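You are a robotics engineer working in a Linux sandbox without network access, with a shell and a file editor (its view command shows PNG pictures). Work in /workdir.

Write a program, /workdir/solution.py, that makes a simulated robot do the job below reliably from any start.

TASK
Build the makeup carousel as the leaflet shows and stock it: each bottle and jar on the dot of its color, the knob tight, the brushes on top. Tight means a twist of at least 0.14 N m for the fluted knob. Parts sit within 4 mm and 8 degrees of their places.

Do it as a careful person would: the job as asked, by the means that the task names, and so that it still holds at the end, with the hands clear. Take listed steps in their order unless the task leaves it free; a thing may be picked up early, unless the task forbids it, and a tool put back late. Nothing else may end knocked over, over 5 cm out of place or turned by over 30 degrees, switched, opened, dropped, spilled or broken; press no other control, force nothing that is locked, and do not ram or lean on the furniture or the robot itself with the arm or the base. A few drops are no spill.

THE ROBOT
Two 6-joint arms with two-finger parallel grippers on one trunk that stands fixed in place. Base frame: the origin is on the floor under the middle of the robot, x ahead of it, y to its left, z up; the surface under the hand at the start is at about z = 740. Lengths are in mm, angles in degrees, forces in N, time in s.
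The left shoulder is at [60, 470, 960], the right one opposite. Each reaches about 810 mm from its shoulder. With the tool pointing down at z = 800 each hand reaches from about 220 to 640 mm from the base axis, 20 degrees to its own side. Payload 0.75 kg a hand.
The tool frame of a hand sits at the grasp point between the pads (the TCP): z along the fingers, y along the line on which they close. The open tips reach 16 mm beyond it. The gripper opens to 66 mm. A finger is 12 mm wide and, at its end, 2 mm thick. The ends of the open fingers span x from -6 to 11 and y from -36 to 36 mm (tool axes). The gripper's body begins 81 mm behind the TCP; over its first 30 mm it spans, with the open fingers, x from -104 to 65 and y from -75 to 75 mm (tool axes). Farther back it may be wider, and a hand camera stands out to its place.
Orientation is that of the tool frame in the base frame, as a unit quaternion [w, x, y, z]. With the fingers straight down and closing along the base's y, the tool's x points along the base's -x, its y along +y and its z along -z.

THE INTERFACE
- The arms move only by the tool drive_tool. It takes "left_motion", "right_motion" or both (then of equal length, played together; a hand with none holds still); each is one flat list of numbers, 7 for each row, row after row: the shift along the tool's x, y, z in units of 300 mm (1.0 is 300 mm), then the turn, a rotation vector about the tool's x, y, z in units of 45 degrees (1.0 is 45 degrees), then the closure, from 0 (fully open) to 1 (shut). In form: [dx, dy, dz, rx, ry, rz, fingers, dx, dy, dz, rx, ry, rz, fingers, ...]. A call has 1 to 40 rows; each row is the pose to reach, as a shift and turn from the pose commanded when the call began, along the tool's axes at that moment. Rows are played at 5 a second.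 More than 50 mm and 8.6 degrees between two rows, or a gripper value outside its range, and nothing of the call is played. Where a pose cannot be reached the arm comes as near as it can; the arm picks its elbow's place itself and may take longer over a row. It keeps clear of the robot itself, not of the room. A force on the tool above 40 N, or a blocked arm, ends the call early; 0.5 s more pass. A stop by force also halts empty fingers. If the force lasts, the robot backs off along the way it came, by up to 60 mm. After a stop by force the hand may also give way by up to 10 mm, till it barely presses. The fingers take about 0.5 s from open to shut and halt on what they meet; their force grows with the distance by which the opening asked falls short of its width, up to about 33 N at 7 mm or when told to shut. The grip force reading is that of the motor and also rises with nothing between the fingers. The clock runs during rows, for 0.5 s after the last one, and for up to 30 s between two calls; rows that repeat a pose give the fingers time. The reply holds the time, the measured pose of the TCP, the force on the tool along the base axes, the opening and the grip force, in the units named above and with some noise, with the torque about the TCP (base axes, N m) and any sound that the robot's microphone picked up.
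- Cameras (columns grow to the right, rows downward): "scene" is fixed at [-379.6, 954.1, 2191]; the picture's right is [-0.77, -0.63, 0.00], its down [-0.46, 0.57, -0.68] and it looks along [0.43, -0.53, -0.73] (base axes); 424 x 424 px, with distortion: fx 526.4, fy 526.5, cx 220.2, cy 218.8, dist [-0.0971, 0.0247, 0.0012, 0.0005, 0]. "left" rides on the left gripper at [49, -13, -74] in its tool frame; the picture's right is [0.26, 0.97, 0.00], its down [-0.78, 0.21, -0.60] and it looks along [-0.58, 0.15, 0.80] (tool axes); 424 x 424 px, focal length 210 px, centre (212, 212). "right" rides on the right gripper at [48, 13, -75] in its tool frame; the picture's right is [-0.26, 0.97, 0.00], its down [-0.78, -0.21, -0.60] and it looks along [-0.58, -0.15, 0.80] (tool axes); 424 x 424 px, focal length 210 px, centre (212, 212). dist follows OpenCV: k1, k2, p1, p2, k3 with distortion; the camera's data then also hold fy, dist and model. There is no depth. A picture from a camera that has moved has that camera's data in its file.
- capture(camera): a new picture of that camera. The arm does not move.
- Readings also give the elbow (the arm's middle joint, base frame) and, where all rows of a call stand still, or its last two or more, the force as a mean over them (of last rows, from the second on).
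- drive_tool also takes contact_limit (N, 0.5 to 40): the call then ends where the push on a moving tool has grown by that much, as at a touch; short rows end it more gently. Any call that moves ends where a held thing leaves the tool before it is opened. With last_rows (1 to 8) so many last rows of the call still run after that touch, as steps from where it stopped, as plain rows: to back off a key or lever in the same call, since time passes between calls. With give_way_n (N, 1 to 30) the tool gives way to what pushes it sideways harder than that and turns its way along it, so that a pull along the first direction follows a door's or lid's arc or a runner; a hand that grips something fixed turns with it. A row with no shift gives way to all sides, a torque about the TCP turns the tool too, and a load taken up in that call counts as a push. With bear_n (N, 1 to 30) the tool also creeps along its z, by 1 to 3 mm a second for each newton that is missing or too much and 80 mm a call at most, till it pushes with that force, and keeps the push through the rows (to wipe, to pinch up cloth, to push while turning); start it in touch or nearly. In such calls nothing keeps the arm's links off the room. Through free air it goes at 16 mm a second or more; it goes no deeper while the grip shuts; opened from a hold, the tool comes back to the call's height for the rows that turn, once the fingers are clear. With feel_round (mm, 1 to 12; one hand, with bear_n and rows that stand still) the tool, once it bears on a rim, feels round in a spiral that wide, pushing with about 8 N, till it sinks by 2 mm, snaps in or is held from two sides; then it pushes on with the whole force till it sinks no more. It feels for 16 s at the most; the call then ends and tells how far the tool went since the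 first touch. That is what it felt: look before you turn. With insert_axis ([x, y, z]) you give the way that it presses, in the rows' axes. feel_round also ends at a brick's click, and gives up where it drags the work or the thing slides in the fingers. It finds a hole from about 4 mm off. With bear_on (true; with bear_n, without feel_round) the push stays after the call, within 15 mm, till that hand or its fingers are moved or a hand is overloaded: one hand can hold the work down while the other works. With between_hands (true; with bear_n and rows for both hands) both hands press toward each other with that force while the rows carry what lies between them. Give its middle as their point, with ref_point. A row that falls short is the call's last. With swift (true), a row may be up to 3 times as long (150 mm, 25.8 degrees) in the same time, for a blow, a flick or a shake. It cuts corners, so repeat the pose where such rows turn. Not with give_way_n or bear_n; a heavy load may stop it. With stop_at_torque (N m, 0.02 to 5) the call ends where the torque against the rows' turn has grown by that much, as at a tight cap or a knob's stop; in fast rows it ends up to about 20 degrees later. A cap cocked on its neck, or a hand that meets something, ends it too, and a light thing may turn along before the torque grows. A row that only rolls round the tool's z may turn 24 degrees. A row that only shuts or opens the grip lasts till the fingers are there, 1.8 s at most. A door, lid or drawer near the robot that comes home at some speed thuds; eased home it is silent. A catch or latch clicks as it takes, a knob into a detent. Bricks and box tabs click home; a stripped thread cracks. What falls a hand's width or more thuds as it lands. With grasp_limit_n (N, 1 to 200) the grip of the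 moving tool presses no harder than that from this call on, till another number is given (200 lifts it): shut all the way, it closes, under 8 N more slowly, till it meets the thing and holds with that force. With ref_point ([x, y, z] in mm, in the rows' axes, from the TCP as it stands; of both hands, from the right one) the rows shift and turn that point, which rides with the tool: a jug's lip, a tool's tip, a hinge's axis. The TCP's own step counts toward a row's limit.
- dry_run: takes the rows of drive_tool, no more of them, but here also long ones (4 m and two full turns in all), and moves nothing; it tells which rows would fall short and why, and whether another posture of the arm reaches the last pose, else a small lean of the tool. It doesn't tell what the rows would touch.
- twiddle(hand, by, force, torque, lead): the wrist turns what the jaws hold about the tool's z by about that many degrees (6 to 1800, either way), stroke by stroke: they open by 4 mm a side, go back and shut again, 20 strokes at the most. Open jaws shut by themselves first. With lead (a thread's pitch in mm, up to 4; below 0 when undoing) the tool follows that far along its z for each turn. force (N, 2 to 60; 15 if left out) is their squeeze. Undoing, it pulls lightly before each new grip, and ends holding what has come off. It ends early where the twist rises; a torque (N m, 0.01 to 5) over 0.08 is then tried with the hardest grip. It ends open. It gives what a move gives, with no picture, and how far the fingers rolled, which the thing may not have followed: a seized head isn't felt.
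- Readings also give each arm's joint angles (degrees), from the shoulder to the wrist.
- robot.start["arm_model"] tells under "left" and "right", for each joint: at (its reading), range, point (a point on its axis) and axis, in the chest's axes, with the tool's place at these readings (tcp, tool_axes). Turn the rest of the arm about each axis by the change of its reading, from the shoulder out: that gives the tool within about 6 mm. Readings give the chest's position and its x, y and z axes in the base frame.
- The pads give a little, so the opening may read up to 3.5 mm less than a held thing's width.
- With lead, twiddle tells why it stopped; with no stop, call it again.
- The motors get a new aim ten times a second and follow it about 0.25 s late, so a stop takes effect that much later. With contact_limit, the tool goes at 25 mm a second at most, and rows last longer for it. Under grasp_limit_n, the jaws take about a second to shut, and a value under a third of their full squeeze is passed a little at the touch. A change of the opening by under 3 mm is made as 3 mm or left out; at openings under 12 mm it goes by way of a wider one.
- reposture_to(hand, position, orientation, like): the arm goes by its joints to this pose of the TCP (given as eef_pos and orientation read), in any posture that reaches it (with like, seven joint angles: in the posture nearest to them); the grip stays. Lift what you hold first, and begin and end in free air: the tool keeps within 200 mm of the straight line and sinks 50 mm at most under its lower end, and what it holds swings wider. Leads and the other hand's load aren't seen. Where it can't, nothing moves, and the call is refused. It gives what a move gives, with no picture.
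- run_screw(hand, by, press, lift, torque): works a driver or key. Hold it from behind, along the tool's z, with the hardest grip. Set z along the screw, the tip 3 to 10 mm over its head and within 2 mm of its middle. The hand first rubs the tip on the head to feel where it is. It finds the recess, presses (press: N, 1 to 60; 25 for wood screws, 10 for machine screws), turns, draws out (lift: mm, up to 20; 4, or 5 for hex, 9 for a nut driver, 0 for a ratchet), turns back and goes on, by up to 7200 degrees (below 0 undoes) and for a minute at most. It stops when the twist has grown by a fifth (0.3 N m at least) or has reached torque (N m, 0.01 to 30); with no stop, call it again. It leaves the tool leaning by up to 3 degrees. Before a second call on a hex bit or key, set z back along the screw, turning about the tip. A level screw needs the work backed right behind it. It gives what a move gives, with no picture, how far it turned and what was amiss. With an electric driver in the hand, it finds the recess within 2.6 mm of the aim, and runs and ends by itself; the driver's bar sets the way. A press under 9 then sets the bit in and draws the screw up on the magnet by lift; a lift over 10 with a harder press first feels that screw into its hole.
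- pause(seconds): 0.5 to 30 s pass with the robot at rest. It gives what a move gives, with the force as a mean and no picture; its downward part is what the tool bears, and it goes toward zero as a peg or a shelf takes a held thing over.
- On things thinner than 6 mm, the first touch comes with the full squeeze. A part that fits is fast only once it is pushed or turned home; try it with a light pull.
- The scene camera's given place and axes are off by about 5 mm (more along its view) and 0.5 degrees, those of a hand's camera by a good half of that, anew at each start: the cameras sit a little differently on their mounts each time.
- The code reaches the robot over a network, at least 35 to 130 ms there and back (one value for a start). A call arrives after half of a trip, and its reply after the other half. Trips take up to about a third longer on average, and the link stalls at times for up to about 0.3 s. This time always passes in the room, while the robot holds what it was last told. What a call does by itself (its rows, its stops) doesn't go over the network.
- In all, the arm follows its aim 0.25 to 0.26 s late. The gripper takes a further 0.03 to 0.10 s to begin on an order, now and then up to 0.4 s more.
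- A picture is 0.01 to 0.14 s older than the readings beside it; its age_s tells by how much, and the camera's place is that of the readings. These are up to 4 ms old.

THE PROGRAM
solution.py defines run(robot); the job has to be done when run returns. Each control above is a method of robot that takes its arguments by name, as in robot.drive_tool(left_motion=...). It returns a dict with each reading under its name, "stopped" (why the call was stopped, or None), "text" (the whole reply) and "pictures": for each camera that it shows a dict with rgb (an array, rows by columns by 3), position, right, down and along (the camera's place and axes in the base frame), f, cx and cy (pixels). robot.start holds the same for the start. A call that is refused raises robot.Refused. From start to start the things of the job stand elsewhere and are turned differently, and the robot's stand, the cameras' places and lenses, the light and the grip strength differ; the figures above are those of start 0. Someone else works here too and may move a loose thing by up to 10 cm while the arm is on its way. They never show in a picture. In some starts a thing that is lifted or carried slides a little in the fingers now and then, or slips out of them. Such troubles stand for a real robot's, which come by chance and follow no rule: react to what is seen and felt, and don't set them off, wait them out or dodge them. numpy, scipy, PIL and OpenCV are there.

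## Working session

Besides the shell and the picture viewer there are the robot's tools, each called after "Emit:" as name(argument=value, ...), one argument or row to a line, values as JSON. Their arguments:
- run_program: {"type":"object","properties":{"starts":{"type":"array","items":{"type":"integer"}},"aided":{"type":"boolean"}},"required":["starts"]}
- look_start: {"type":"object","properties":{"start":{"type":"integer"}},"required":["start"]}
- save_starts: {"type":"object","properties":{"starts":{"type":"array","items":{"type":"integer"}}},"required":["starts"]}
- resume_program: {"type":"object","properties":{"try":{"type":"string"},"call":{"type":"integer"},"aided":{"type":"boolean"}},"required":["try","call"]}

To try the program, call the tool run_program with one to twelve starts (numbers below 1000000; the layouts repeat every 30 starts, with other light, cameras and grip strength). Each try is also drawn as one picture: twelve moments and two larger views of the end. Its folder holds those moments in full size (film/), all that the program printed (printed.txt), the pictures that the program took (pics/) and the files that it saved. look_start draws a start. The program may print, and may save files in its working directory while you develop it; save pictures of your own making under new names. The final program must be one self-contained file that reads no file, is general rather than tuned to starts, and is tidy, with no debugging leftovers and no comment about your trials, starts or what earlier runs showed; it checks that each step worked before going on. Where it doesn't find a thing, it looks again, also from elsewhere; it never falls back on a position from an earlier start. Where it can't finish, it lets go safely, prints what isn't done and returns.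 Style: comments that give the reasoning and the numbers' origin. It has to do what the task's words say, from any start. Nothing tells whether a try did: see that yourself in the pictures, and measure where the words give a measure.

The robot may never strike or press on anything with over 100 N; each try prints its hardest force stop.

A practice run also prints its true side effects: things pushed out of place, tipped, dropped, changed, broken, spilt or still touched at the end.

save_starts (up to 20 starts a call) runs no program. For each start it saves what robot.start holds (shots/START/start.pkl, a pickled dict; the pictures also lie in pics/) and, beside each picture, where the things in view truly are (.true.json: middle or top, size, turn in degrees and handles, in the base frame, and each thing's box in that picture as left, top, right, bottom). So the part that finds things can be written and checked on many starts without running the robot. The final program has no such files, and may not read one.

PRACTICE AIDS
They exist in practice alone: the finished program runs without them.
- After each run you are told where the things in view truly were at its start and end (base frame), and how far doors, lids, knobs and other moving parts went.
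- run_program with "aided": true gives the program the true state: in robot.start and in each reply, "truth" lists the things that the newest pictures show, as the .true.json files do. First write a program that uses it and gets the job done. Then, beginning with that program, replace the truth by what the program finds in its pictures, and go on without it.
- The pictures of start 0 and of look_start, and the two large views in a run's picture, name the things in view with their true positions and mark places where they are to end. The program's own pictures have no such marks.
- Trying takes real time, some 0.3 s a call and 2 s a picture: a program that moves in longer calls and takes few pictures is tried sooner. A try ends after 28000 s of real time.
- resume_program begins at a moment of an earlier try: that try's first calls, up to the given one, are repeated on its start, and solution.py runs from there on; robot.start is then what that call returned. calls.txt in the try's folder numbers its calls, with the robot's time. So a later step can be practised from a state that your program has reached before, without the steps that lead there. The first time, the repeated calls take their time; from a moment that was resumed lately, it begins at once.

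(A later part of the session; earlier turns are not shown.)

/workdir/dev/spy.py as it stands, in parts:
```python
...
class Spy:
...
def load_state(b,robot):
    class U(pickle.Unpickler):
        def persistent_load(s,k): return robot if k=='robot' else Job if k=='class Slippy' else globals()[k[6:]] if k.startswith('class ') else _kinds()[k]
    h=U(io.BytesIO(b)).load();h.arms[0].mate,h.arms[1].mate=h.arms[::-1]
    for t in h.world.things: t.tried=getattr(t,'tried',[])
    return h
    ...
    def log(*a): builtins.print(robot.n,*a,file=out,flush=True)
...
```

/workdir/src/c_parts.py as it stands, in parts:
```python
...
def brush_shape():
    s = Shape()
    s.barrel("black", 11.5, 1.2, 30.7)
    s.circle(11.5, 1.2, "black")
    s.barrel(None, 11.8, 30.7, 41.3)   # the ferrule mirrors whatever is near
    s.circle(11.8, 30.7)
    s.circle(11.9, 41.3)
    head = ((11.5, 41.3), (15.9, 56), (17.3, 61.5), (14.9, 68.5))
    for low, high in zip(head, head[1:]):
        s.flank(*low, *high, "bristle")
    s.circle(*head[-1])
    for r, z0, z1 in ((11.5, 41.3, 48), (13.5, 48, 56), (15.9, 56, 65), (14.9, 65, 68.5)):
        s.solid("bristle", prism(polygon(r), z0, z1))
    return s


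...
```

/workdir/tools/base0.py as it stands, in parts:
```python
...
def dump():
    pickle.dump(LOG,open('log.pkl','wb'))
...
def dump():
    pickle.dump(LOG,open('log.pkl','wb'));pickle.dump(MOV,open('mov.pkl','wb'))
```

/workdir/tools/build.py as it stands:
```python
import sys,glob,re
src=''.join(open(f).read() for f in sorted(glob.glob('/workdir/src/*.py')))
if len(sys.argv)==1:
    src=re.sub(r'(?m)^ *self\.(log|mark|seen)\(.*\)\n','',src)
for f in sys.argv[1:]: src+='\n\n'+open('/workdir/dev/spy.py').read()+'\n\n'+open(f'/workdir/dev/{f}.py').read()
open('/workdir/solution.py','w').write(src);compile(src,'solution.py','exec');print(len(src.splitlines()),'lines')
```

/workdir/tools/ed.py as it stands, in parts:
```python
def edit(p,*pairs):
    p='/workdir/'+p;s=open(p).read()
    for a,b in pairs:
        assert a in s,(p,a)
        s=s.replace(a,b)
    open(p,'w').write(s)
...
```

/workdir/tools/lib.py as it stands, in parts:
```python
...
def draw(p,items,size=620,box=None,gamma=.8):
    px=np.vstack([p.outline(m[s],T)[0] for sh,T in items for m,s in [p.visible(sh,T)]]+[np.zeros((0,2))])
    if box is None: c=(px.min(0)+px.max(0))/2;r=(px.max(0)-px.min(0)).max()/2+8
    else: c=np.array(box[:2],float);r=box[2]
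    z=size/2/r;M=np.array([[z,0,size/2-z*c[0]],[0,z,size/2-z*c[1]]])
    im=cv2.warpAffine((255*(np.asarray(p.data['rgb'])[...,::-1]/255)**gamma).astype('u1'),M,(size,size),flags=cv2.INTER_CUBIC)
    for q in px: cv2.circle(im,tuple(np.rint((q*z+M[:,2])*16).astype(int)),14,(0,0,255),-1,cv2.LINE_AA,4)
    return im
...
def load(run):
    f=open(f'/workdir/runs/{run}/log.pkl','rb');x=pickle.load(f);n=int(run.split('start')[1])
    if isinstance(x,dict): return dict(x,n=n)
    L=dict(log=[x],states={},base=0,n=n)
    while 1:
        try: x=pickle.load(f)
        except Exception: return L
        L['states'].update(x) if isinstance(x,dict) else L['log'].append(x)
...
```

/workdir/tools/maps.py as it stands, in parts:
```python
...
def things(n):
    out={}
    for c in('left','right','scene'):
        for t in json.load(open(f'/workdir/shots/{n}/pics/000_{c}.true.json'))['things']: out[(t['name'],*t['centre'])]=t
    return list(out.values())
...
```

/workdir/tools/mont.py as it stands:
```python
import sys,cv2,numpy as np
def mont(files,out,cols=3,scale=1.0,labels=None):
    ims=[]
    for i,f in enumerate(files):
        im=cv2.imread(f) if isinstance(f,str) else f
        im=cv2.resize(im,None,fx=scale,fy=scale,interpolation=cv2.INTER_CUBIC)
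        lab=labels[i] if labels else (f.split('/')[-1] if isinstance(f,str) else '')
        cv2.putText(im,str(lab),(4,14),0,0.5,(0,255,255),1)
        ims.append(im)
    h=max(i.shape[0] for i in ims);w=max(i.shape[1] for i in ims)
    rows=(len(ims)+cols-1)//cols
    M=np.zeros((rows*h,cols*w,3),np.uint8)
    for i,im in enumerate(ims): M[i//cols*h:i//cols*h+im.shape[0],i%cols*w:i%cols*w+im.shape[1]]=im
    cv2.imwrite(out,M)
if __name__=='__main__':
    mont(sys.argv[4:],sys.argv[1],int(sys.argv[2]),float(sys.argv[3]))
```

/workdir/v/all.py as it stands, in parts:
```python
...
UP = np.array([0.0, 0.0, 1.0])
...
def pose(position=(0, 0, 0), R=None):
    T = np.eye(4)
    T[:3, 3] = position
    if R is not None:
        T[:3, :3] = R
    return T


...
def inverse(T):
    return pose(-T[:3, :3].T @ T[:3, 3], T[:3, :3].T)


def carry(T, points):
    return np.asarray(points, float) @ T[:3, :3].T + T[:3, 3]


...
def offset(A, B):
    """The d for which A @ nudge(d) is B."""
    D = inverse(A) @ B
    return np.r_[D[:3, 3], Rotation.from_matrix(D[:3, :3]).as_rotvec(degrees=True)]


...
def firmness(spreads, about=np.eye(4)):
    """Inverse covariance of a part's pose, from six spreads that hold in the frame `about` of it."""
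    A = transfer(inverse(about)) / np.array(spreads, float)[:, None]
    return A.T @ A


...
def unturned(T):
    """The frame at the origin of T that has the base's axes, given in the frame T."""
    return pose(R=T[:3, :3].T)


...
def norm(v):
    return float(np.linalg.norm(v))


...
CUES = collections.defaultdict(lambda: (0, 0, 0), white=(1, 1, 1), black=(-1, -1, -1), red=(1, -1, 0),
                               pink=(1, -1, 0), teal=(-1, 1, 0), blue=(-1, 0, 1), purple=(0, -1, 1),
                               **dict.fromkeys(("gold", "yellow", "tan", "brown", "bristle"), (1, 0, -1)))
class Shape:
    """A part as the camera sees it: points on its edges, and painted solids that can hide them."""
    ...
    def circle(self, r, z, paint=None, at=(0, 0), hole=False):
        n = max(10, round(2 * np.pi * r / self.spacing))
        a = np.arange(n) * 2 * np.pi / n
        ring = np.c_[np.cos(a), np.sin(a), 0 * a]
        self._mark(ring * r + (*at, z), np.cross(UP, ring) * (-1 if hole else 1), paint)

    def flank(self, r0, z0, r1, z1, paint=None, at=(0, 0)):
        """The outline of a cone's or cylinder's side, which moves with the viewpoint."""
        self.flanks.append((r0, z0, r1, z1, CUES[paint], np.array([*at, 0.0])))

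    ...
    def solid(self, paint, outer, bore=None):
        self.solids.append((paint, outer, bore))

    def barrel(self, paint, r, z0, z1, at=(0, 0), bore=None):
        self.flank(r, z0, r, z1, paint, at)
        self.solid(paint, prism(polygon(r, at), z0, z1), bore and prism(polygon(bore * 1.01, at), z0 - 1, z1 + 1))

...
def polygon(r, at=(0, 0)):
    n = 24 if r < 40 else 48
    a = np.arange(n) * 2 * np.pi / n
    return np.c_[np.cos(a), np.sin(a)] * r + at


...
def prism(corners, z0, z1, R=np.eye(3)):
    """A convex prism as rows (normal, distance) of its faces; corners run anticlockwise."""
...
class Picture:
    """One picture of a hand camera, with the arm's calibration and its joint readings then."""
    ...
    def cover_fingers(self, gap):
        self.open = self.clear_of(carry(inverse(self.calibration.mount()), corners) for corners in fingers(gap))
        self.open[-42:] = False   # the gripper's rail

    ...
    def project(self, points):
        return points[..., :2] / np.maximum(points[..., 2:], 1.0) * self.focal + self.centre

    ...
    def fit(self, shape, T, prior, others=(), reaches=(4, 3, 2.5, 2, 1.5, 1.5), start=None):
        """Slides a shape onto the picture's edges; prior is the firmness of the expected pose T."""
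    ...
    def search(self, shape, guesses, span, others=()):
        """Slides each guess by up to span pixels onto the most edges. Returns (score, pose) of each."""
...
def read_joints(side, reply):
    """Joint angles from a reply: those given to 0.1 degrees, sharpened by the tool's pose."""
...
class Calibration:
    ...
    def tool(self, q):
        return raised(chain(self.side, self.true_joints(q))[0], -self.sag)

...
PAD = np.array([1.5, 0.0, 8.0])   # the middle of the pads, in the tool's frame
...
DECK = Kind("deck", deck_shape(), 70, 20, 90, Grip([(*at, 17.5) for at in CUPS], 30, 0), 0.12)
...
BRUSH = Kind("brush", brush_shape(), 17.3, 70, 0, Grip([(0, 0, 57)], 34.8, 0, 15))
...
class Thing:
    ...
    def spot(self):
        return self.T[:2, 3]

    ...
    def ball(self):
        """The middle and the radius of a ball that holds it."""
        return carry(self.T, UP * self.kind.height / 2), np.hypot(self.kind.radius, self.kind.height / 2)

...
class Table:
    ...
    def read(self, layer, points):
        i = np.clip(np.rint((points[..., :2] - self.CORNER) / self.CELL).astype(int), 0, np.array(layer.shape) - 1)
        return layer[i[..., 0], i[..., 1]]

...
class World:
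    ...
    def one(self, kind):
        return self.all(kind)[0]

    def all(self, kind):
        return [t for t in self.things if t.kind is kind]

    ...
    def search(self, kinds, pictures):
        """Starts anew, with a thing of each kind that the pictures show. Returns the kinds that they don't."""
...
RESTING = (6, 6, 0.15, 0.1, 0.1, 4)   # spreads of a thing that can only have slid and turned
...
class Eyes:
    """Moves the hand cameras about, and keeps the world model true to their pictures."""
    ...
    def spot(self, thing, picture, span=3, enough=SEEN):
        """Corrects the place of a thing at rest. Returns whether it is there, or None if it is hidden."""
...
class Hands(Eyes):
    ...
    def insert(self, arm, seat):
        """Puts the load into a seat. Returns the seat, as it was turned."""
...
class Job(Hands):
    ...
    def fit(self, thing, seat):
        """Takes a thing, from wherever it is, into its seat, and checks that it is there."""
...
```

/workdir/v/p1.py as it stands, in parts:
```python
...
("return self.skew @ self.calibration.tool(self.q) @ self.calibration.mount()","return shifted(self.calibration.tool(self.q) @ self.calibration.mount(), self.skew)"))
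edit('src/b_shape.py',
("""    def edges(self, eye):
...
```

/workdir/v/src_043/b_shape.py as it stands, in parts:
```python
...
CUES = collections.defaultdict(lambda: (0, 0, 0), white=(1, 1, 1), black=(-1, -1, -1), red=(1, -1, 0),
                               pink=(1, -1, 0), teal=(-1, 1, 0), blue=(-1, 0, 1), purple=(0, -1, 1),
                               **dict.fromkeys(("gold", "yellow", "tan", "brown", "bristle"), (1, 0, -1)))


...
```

```bash
cd /workdir; for r in runs/043_* ; do awk '/MARK tight/{f=1} f && ($2=="after")' $r/log.txt | sed -E 's/ +/ /g; s/\[ /[/' | awk '{gsub(/[\[\]]/,""); a=sqrt($3*$3+$4*$4); l=sqrt($6*$6+$7*$7); printf "%s:%.1f/%.1f/%.0f/%.2f/%.2f  ", $1,a,$5,l,$(NF-1),$NF}'; echo; done
```

```text
927:0.9/-1.3/0/0.88/0.67  953:0.3/-1.9/0/0.75/0.66  980:1.1/-1.0/0/0.79/0.68  1005:0.8/-1.5/0/0.68/0.61  1006:0.0/0.0/0/0.00/0.00  1012:0.6/-1.1/1/0.63/0.68  1013:0.0/0.0/0/0.00/0.00  1019:1.3/-1.0/0/0.74/0.66  1020:0.0/0.0/0/0.00/0.00  1025:0.9/-1.8/0/0.66/0.67  1026:0.9/-2.0/0/0.81/0.68  
942:0.5/-1.6/0/0.81/0.66  969:0.6/-2.1/0/0.70/0.61  999:0.6/-1.3/1/0.68/0.64  1028:0.8/-1.2/0/0.76/0.61  1029:0.1/-1.4/1/0.71/0.33  1030:0.0/0.0/0/0.00/0.00  1036:0.9/-1.2/0/0.58/0.66  1039:0.9/-1.3/0/0.66/0.67  1040:0.0/0.0/0/0.00/0.00  1046:0.2/-2.5/0/0.79/0.67  1047:0.0/0.0/0/0.00/0.00  1052:0.9/-1.2/0/0.62/0.66  
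867:0.2/-2.2/0/0.83/0.66  892:0.3/-2.6/0/0.79/0.66  922:0.9/-1.2/0/0.69/0.65  946:1.3/-1.6/0/0.74/0.61  947:0.0/0.0/0/0.00/0.00  953:0.8/-1.6/0/0.65/0.67  954:0.0/0.0/0/0.00/0.00  960:0.5/-1.7/0/0.76/0.67  961:0.0/0.0/0/0.00/0.00  966:1.0/-1.1/1/0.63/0.68  967:0.0/0.0/0/0.00/0.00  972:0.3/-2.3/0/0.77/0.65  
929:0.9/-1.9/0/0.76/0.67  956:0.8/-1.0/0/0.77/0.67  982:0.3/-1.6/0/0.64/0.64  1010:1.4/-2.0/0/0.74/0.66  1011:0.0/0.0/0/0.00/0.00  1017:0.3/-1.7/1/0.75/0.65  1018:0.7/-0.5/0/0.89/0.68  1019:0.7/-1.6/0/0.83/0.68  1020:0.3/-1.2/0/0.86/0.60  
1083:1.1/-1.6/0/0.81/0.65  1109:1.0/-1.8/0/0.70/0.66  1132:0.7/-1.2/0/0.76/0.65  1157:0.5/-1.5/1/0.58/0.62  1161:1.1/-1.3/1/0.69/0.67  1162:0.0/-0.0/0/0.00/0.00  1168:1.0/-1.2/0/0.62/0.68  1169:0.5/-0.4/0/0.75/0.60  1170:1.0/-0.9/0/0.83/0.68  1171:0.0/0.0/0/0.00/0.00  1176:1.1/-1.3/1/0.67/0.67  
968:0.9/-1.0/0/0.66/0.63  995:1.1/-1.4/0/0.61/0.66  1025:0.9/-1.8/0/0.81/0.67  1052:0.6/-1.2/0/0.64/0.65  1053:2.1/-2.0/2/0.71/0.62  1054:0.0/0.0/0/0.00/0.00  1060:1.6/-1.9/1/0.76/0.65  1061:0.5/-0.8/0/0.78/0.64  1062:0.0/0.0/0/0.00/0.00  1068:1.0/-0.9/0/0.77/0.68  
976:0.3/-1.5/1/0.94/0.67  1009:0.7/-1.2/1/0.77/0.65  1035:0.6/-1.5/0/0.82/0.65  1061:0.5/-1.7/0/0.82/0.63  1062:0.0/0.0/0/0.00/0.00  1068:1.3/-1.1/0/0.75/0.66  1069:0.6/-1.7/0/0.78/0.66  1070:0.0/0.0/0/0.00/0.00  1076:0.9/-0.7/0/0.78/0.68  1077:0.0/0.0/0/0.00/0.00  1082:0.5/-1.2/0/0.63/0.66  
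873:0.7/-1.8/1/0.69/0.63  894:0.6/-1.9/0/0.78/0.64  923:0.1/-1.9/0/0.61/0.62  946:2.6/-1.4/2/0.73/0.61  947:0.4/-2.5/0/0.74/0.64  948:0.0/0.0/0/0.00/0.00  954:0.2/-1.9/0/0.69/0.66  955:1.0/-1.2/1/0.66/0.64  956:0.0/0.0/0/0.00/0.00  962:1.2/-1.3/0/0.65/0.66  
830:0.5/-1.8/0/0.79/0.66  859:0.3/-1.6/0/0.63/0.63  885:1.3/-2.1/0/0.77/0.64  915:6.3/0.2/7/0.70/0.68  918:0.5/-0.1/0/0.63/0.68  919:0.0/-0.0/0/0.00/0.00  925:0.4/-1.7/1/0.75/0.67  926:0.0/0.0/0/0.00/0.00  931:1.0/-1.2/0/0.79/0.67  932:0.0/0.0/0/0.00/0.00  937:0.7/-1.1/1/0.69/0.68  938:0.0/0.0/0/0.00/0.00  943:1.2/-1.8/0/0.72/0.65  
891:0.2/-1.5/0/0.84/0.66  918:0.8/-1.2/0/0.74/0.64  945:1.0/-1.7/0/0.78/0.64  973:0.1/-1.4/0/0.69/0.64  974:1.1/-1.5/0/0.86/0.67  975:0.0/0.0/0/0.00/0.00  981:0.9/-1.3/0/0.74/0.68  982:0.0/-0.0/0/0.00/0.00  988:0.8/-1.8/0/0.81/0.66  989:0.0/0.0/0/0.00/0.00  994:0.5/-1.6/0/0.70/0.66  
```

```bash
cd /workdir; cat > v/g9.py <<'E'
import sys;sys.path.insert(0,'/workdir/tools')
from lib import *
import os,re
Eyes.log=lambda s,*a:None
cases=[]
for run in sorted(os.path.basename(r) for r in glob.glob('runs/039_*')+glob.glob('runs/043_*')):
    L=load(run);lines=open(f'runs/{run}/log.txt').read().splitlines()
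    if 'brush4' not in L['states']: continue
    def pic(c,cal):
        s=L['log'][c][1]['camera'];last=[r for _,_,r in L['log'][:c] if 'left_eef_pos' in r][-1]
        p=Picture(L['log'][c][2]['pictures'][s],cal[s],read_joints(s,last));p.cover_fingers(last[s+'_finger_gap']);return p
    h0=load_state(L['states']['survey1'][1],None)
    for k in range(1,5):
        n,b=L['states']['brush%d'%k];h=load_state(b,None);cal={a.side:a.calibration for a in h.arms};w=h.world
        prev=load_state(L['states']['brush%d'%(k-1) if k>1 else 'tight1'][1],None)
        i=[i for i,(a,b) in enumerate(zip(w.things,prev.world.things)) if a.seat and not b.seat][0];t=w.things[i]
        p=pic(n,cal);back=inverse(p.camera)
        cases.append(('seat',p.data,p.open,back@t.T,t.T,[(back@o.T,o.kind is BRUSH) for o in w.things if o is not t and o.seat and o.kind in (BRUSH,DECK)]))
        m=max(i for i,l in enumerate(lines) if ' plan brush' in l and int(l.split()[0])<n)
        j=[x for x in range(m,len(lines)) if ' spot brush' in lines[x]][1];p=pic(int(lines[j].split()[0]),cal);T=prev.world.things[i].T
        if k<3: cases.append(('table',p.data,p.open,inverse(p.camera)@T,T,[]))
        j=[x for x in range(m,len(lines)) if ' held ' in lines[x]][0];p=pic(int(lines[j].split()[0]),cal);T=pose(carry(p.calibration.tool(p.q),PAD)-UP*57)
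        if k<3: cases.append(('held',p.data,p.open,inverse(p.camera)@T,T,[]))
    if run.startswith('043'):
        for l in lines:
            c=int(l.split()[0])
            if c>n and ' after ' in l and float(l.split()[-1])>.5:
                p=pic(c,cal);h.spot(w.one(DECK),p);back=inverse(p.camera)
                t=min(w.all(BRUSH),key=lambda t:norm(p.project(carry(back,t.ball[0]))-(212,190)))
                cases.append(('view',p.data,p.open,back@t.T,t.T,[(back@o.T,o.kind is BRUSH) for o in w.things if o is not t and o.seat and o.kind in (BRUSH,DECK)]))
    del L
pickle.dump(cases,open('v/brushes.pkl','wb'));print(collections.Counter(c[0] for c in cases))
E
python3 v/g9.py; cat > v/g10.py <<'E'
import sys;sys.path.insert(0,'/workdir/tools')
from lib import *
cases=pickle.load(open('v/brushes.pkl','rb'));pics=[]
for c in cases: p=Picture(c[1],None,None);p.open=c[2];p.slopes;pics.append(p)
def ev(S,show=False):
    out=collections.defaultdict(list);ims=collections.defaultdict(list)
    for (kind,d,op,T,W,o),p in zip(cases,pics):
        o=[(S if b else DECK.shape,X) for X,b in o]
        sp,span={'table':(RESTING,5),'held':((1,1,1,1.5,1.5,1.5),3)}.get(kind,((.7,.7,4,.7,.7,2),2))
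        (_,st),=p.search(S,[T],span,o);f=p.fit(S,T,firmness(sp,unturned(W)),o,start=st)
        out[kind].append((f.match,offset(T,f.T)[2]))
        if show and len(out[kind])%5==1 and len(ims[kind])<4: ims[kind].append(draw(p,[(S,f.T)],370))
    if show: cv2.imwrite('v/a.png',np.vstack([np.hstack(v) for v in ims.values()]))
    return ' | '.join('%s %.3f q10 %.2f dz %.1f'%(k,np.mean(v,0)[0],np.quantile(np.array(v)[:,0],.1),np.median(v,0)[1]) for k,v in out.items())
if __name__=='__main__': print(ev(BRUSH.shape,True))
E
python3 v/g10.py
```

```text
Counter({'seat': 76, 'view': 40, 'table': 38, 'held': 38})
seat 0.743 q10 0.64 dz -1.6 | table 0.901 q10 0.81 dz -0.1 | held 0.953 q10 0.88 dz -0.9 | view 0.868 q10 0.77 dz -1.5
```

View /workdir/v/a.png

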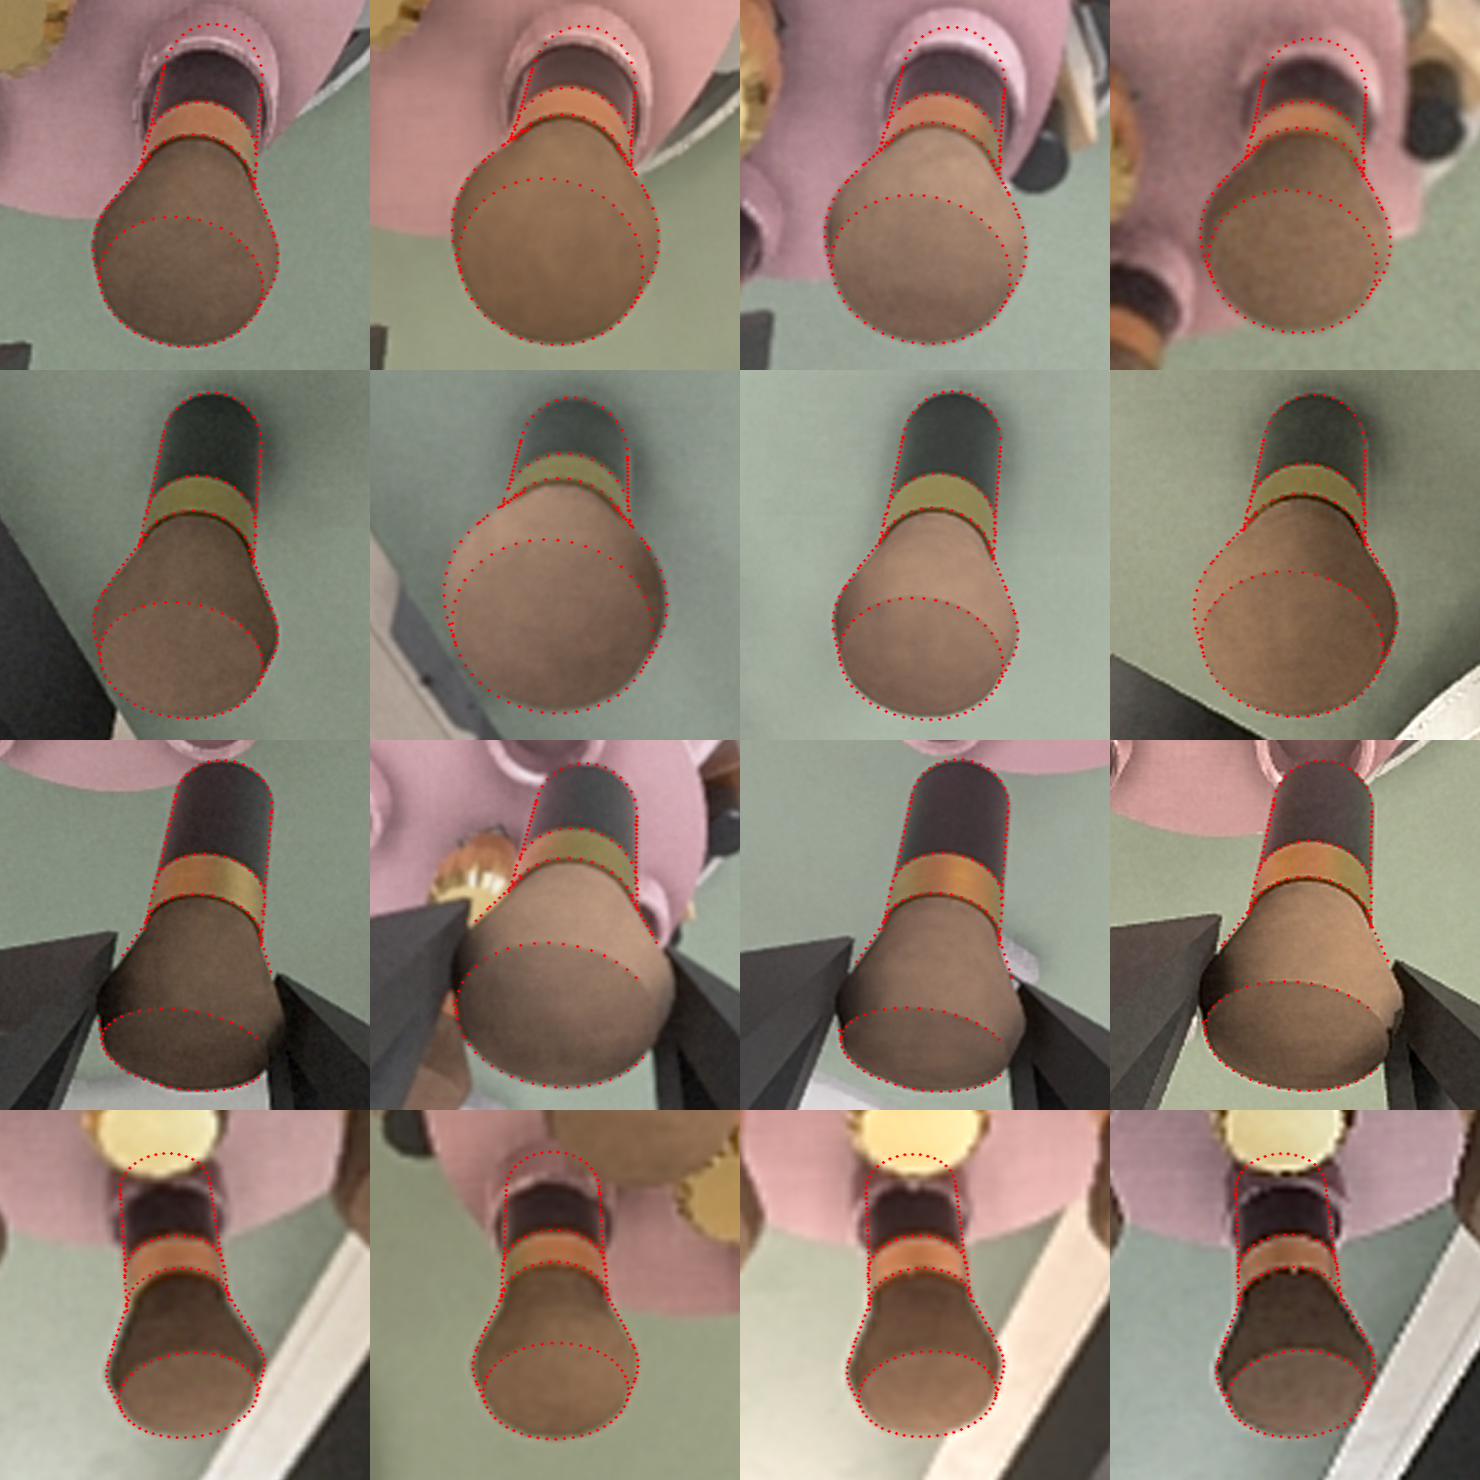

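```bash
cd /workdir; cat > v/g11.py <<'E'
import sys;sys.path.insert(0,'/workdir/v')
from g10 import *
def shape(head,circle=False):
    s = Shape()
    s.barrel("black", 11.5, 1.2, 30.7);s.circle(11.5, 1.2, "black");s.barrel(None, 11.8, 30.7, 41.3);s.circle(11.8, 30.7);s.circle(11.9, 41.3)
    for low, high in zip(head, head[1:]): s.flank(*low, *high, "bristle")
    if circle: s.circle(*head[-1])
    for r, z0, z1 in ((11.5, 41.3, 48), (13.5, 48, 56), (15.9, 56, 65), (14.9, 65, 68.5)): s.solid("bristle", prism(polygon(r), z0, z1))
    return s
H=((11.5, 41.3), (15.9, 56), (17.3, 61.5), (14.9, 68.5))
for h in (H+((5,69),),((11.5,41.3),(15.7,56),(17.1,61.5),(14.7,68.2),(5,69)),((11.3,41.3),(15.5,55),(17.1,61),(14.7,68),(5,69))): print(h,ev(shape(h)))
E
python3 v/g11.py
```

```text
((11.5, 41.3), (15.9, 56), (17.3, 61.5), (14.9, 68.5), (5, 69)) seat 0.704 q10 0.55 dz -1.6 | table 0.904 q10 0.81 dz -0.1 | held 0.950 q10 0.87 dz -0.9 | view 0.868 q10 0.76 dz -1.5
((11.5, 41.3), (15.7, 56), (17.1, 61.5), (14.7, 68.2), (5, 69)) seat 0.692 q10 0.55 dz -0.4 | table 0.918 q10 0.84 dz 0.0 | held 0.948 q10 0.86 dz 0.2 | view 0.863 q10 0.74 dz -0.5
((11.3, 41.3), (15.5, 55), (17.1, 61), (14.7, 68), (5, 69)) seat 0.672 q10 0.55 dz -0.0 | table 0.912 q10 0.84 dz 0.0 | held 0.947 q10 0.86 dz 0.4 | view 0.852 q10 0.72 dz -0.2
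```

```bash
cd /workdir; cat > v/g11.py <<'E'
import sys;sys.path.insert(0,'/workdir/v')
from g10 import *
import lib
def shape(head,circle=True):
    s = Shape()
    s.barrel("black", 11.5, 1.2, 30.7);s.circle(11.5, 1.2, "black");s.barrel(None, 11.8, 30.7, 41.3);s.circle(11.8, 30.7);s.circle(11.9, 41.3)
    for low, high in zip(head, head[1:]): s.flank(*low, *high, "bristle")
    if circle: s.circle(*head[-1])
    for r, z0, z1 in ((11.5, 41.3, 48), (13.5, 48, 56), (15.9, 56, 65), (14.9, 65, head[-1][1])): s.solid("bristle", prism(polygon(r), z0, z1))
    return s
H=((11.5, 41.3), (15.9, 56), (17.3, 61.5), (14.9, 68.5));H2=((11.5,41.3),(15.7,56),(17.1,61.5),(14.7,68.2))
for cue in ((1,0,-1),(1,-.5,-1),(1,-1,-1),(0,0,0)):
    CUES['bristle']=cue
    print(cue,ev(shape(H)));print('   H2',ev(shape(H2)));print('   dome',ev(shape(H2+((5,68.4),),False)))
E
python3 v/g11.py
```

```text
(1, 0, -1) seat 0.743 q10 0.64 dz -1.6 | table 0.901 q10 0.81 dz -0.1 | held 0.953 q10 0.88 dz -0.9 | view 0.868 q10 0.77 dz -1.5
   H2 seat 0.736 q10 0.64 dz -0.3 | table 0.912 q10 0.84 dz 0.0 | held 0.952 q10 0.89 dz -0.1 | view 0.869 q10 0.78 dz -0.6
   dome seat 0.699 q10 0.55 dz -0.4 | table 0.915 q10 0.84 dz 0.0 | held 0.950 q10 0.87 dz -0.2 | view 0.869 q10 0.76 dz -0.8
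(1, -0.5, -1) seat 0.813 q10 0.76 dz -1.5 | table 0.912 q10 0.81 dz -0.1 | held 0.965 q10 0.92 dz -0.8 | view 0.881 q10 0.83 dz -1.5
   H2 seat 0.803 q10 0.76 dz -0.2 | table 0.918 q10 0.85 dz 0.0 | held 0.963 q10 0.90 dz -0.1 | view 0.884 q10 0.83 dz -0.6
   dome seat 0.793 q10 0.73 dz -0.2 | table 0.924 q10 0.85 dz 0.0 | held 0.966 q10 0.90 dz -0.1 | view 0.886 q10 0.84 dz -0.7
(1, -1, -1) seat 0.807 q10 0.76 dz -1.5 | table 0.912 q10 0.81 dz -0.1 | held 0.963 q10 0.92 dz -0.9 | view 0.877 q10 0.83 dz -1.4
   H2 seat 0.801 q10 0.75 dz -0.2 | table 0.919 q10 0.86 dz 0.0 | held 0.962 q10 0.90 dz -0.1 | view 0.878 q10 0.83 dz -0.6
   dome seat 0.783 q10 0.72 dz -0.3 | table 0.920 q10 0.85 dz 0.0 | held 0.965 q10 0.90 dz -0.1 | view 0.879 q10 0.82 dz -0.7
(0, 0, 0) seat 0.822 q10 0.77 dz -1.5 | table 0.911 q10 0.81 dz -0.1 | held 0.968 q10 0.93 dz -0.9 | view 0.881 q10 0.83 dz -1.5
   H2 seat 0.811 q10 0.76 dz -0.2 | table 0.917 q10 0.85 dz 0.0 | held 0.967 q10 0.92 dz -0.1 | view 0.883 q10 0.83 dz -0.6
   dome seat 0.805 q10 0.76 dz -0.2 | table 0.921 q10 0.85 dz 0.0 | held 0.971 q10 0.92 dz -0.2 | view 0.886 q10 0.84 dz -0.8
```

```bash
cd /workdir; python3 - <<'E'
import sys;sys.path.insert(0,'tools')
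from ed import *
edit('src/c_parts.py',
("head = ((11.5, 41.3), (15.9, 56), (17.3, 61.5), (14.9, 68.5))","head = ((11.5, 41.3), (15.7, 56), (17.1, 61.5), (14.7, 68.2))"),
("(15.9, 56, 65), (14.9, 65, 68.5))","(15.7, 56, 65), (14.7, 65, 68.2))"))
edit('src/b_shape.py',
("""                               pink=(1, -1, 0), teal=(-1, 1, 0), blue=(-1, 0, 1), purple=(0, -1, 1),
                               **dict.fromkeys(("gold", "yellow", "tan", "brown", "bristle"), (1, 0, -1)))
""","""                               pink=(1, -1, 0), teal=(-1, 1, 0), blue=(-1, 0, 1), purple=(0, -1, 1),
                               bristle=(1, -0.5, -1), **dict.fromkeys(("gold", "yellow", "tan", "brown"), (1, 0, -1)))
"""))
E
python3 v/g10.py; ls tools; sed -n 1,40p tools/rs.py
```

```text
seat 0.803 q10 0.75 dz -0.2 | table 0.918 q10 0.85 dz 0.0 | held 0.963 q10 0.90 dz -0.1 | view 0.884 q10 0.83 dz -0.6
ba.py
base0.py
bench.py
build.py
c1.py
c2.py
c3.py
c4.py
c5.py
c6.py
c7.py
c8.py
cal16left.pkl
cal_008_start16.pkl
cal_008_start18.pkl
cut.py
dry.py
ed.py
jumps.py
lg.sh
lib.py
lie.py
m_cal.py
m_cp.py
m_err.py
m_err2.py
m_parts.py
m_parts2.py
m_tt.py
maps.py
margins.py
mont.py
opt.py
p.py
rec.py
rs.py
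shapefit.py
stats.py
t1.py
t10.py
t11.py
t12.py
t13.py
t14.py
t2.py
t3.py
t4.py
t5.py
t6.py
t7.py
t8.py
t9.py
tt.pkl
"""replays the survey of a logged run offline; caches the Job"""
from lib import *
import os
RUNS={int(r.split('start')[1]):r for r in ['025_start3','024_start7','027_start5']+[os.path.basename(p) for p in sorted(glob.glob('/workdir/runs/02[89]*')+glob.glob('/workdir/runs/030*'))]}
class Replay:
    Refused=KeyError
    def __init__(s,L): s.log=L['log'];s.start=s.log[0][2];s.i=0
    def capture(s,camera):
        s.i=next(i for i in range(s.i+1,len(s.log)) if s.log[i][0]=='capture');return s.log[s.i][2]
    def drive_tool(s,**kw):
        nxt=next((i for i in range(s.i+1,len(s.log)) if s.log[i][0]=='capture'),len(s.log))
        side='left' if 'left_motion' in kw else 'right'
        ok=[i for i in range(s.i+1,nxt) if side+'_motion' in s.log[i][1]]
        return s.log[ok[-1]][2] if ok else s.log[max(i for i in range(s.i+1) if s.log[i][0]!='capture')][2]
Eyes.log=lambda s,*a:None
Eyes.mark=lambda s,*a:None
def replay(run):
    L=load(run);h=Job(Replay(L));P=[];tour=h.tour
    h.tour=lambda arm,a=0:(P.extend(tour(arm)),P[-9:])[1]
    try: h.survey(0);err=''
    except Trouble as e: err=str(e)
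    del h.tour
    return h,P,L,err
NAMES={'foot':'carousel foot','ring':'glide ring','turntable':'big turntable','deck':'top deck','column':'grooved column','perfume':'perfume bottle','jar':'balm jar','lacquer':'nail lacquer','foundation':'foundation bottle','brush':'kabuki brush','divider':'divider'}
def compare(h,L):
    tr=[]
    for n,kw,r in L['log'][:49]: tr+=r.get('truth') or []
    A=[];B=[];N=[];un=[]
    for t in h.world.things:
        c=[x for x in tr if x['name']==NAMES.get(t.name.split()[-1])]
        if c:
            b=min(c,key=lambda x:norm(x['centre'][:2]-t.spot))
            if norm(b['centre'][:2]-t.spot)<30: A.append(t.spot);B.append(b['centre'][:2]);N.append((t,b));continue
        if t.kind not in(EMPTY_RACK,KNOB): un.append((t.name,t.spot.round()))
    A=np.array(A);B=np.array(B);a=A-A.mean(0);b=B-B.mean(0);th=np.degrees(np.arctan2((a[:,0]*b[:,1]-a[:,1]*b[:,0]).sum(),(a*b).sum()));res=np.linalg.norm(a@turn(2,th)[:2,:2].T-b,axis=1)
    yaw=[(t.name,round(wrap(yaw_of(t.T)+th-b['yaw'],min(t.kind.period,90)))) for t,b in N if t.kind.period]
    return 'shift',(B-A).mean(0),round(th,1),'max',res.max().round(1),N[res.argmax()][0].name,'yaw',[y for y in yaw if abs(y[1])>2],un
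if __name__=='__main__':
    for n in map(int,sys.argv[1:]):
        t0=time.time();h,P,L,err=replay(RUNS.get(n) or os.path.basename(glob.glob('/workdir/runs/*_start%d'%n)[-1]));print(n,err,*compare(h,L),round(time.time()-t0),flush=True)
```

```bash
cd /workdir/tools; (OMP_NUM_THREADS=1 timeout 570 python3 rs.py 100 101 102 103 104 105 106 107 108 109 > ../v/o1.txt 2>&1 &  OMP_NUM_THREADS=1 timeout 570 python3 rs.py 60 62 66 68 70 71 80 82 86 87 > ../v/o2.txt 2>&1; wait); cat ../v/o1.txt ../v/o2.txt | cut -c1-170
```

```text
100  shift [-2.81 -2.15] 0.1 max 1.2 foot yaw [('brown foundation', 3)] [('brush', array([328., 609.])), ('brush', array([408., 575.]))] 28
101  shift [-3.26  2.1 ] 0.4 max 1.0 yellow jar yaw [('tan foundation', -3)] [('brush', array([289., 661.])), ('brush', array([479., 205.])), ('brush', array([287., 358.]
102  shift [4.05 1.03] 0.4 max 1.4 brush yaw [] [('brush', array([300., 495.])), ('brush', array([243., 197.])), ('brush', array([310., 364.]))] 29
103  shift [ 1.17 -2.49] -0.4 max 1.3 red lacquer yaw [('column', -10)] [('brush', array([308., 631.])), ('brush', array([236., 350.])), ('brush', array([407., 608.])), (
104  shift [-4.9   3.69] 0.3 max 1.1 purple lacquer yaw [] [('brush', array([349., 596.])), ('brush', array([298., 348.])), ('brush', array([305., 228.])), ('brush', arra
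105  shift [-5.63 -6.09] -0.7 max 1.7 red lacquer yaw [] [('brush', array([354., 558.])), ('brush', array([233., 335.])), ('brush', array([266., 415.]))] 28
106  shift [3.36 2.01] 0.3 max 1.9 brush yaw [] [('brush', array([245., 160.])), ('brush', array([257., 437.])), ('brush', array([381., 622.]))] 30
107  shift [ 3.51 -2.02] -0.2 max 1.2 turntable yaw [] [('brush', array([229., 648.])), ('brush', array([520., 200.])), ('brush', array([386., 305.])), ('brush', array([2
108  shift [-1.13 -2.73] -0.2 max 0.8 red lacquer yaw [] [('brush', array([277., 455.])), ('brush', array([397., 559.]))] 29
109  shift [-1.37  1.5 ] -0.1 max 1.1 foot yaw [] [('brush', array([334., 452.])), ('brush', array([319., 372.])), ('brush', array([422., 563.]))] 29
60  shift [-4.64 -3.42] -0.3 max 1.7 turntable yaw [] [('brush', array([260., 263.])), ('brush', array([324., 402.])), ('brush', array([259.,  82.]))] 25
62  shift [-7.05 -2.78] -0.5 max 1.5 purple lacquer yaw [('tan foundation', 3)] [('brush', array([312., 419.])), ('brush', array([296., 149.])), ('brush', array([404., 20
66  shift [-3.99  0.55] 0.0 max 1.4 column yaw [] [('brush', array([242., 191.])), ('brush', array([309., 506.])), ('brush', array([265., 303.])), ('brush', array([253., 
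68  shift [-5.04 -2.76] -0.4 max 1.2 brush yaw [] [('brush', array([368., 299.])), ('brush', array([394., 574.])), ('brush', array([406., 228.]))] 29
70  shift [-2.44 -1.9 ] 0.0 max 1.0 foot yaw [] [('brush', array([328., 609.])), ('brush', array([267., 241.])), ('brush', array([264., 380.])), ('brush', array([408., 57
71  shift [-4.2   2.04] 0.4 max 1.0 turntable yaw [] [('brush', array([290., 661.])), ('brush', array([288., 358.]))] 34
80  shift [-3.7   0.31] -0.0 max 1.0 red lacquer yaw [] [('brush', array([289., 541.])), ('brush', array([332., 637.])), ('brush', array([297., 338.]))] 31
82  shift [1.78 0.95] 0.1 max 1.2 divider yaw [] [('brush', array([289., 312.])), ('brush', array([393., 624.])), ('brush', array([302., 407.]))] 29
86  shift [-1.34 -4.45] -0.6 max 1.0 purple lacquer yaw [] [('brush', array([332., 116.])), ('brush', array([458., 636.])), ('brush', array([293., 339.])), ('brush', arra
87  shift [ 7.17 -4.84] -0.6 max 0.6 tan foundation yaw [('brown foundation', 3)] [('brush', array([221., 472.])), ('brush', array([251., 297.])), ('brush', array([236., 
```

```bash
cd /workdir; cp -r src v/src_044; python3 tools/build.py full; rm -rf runs/00[2-9]* runs/01* runs/02[0-3]*
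```

```text
2699 lines
```

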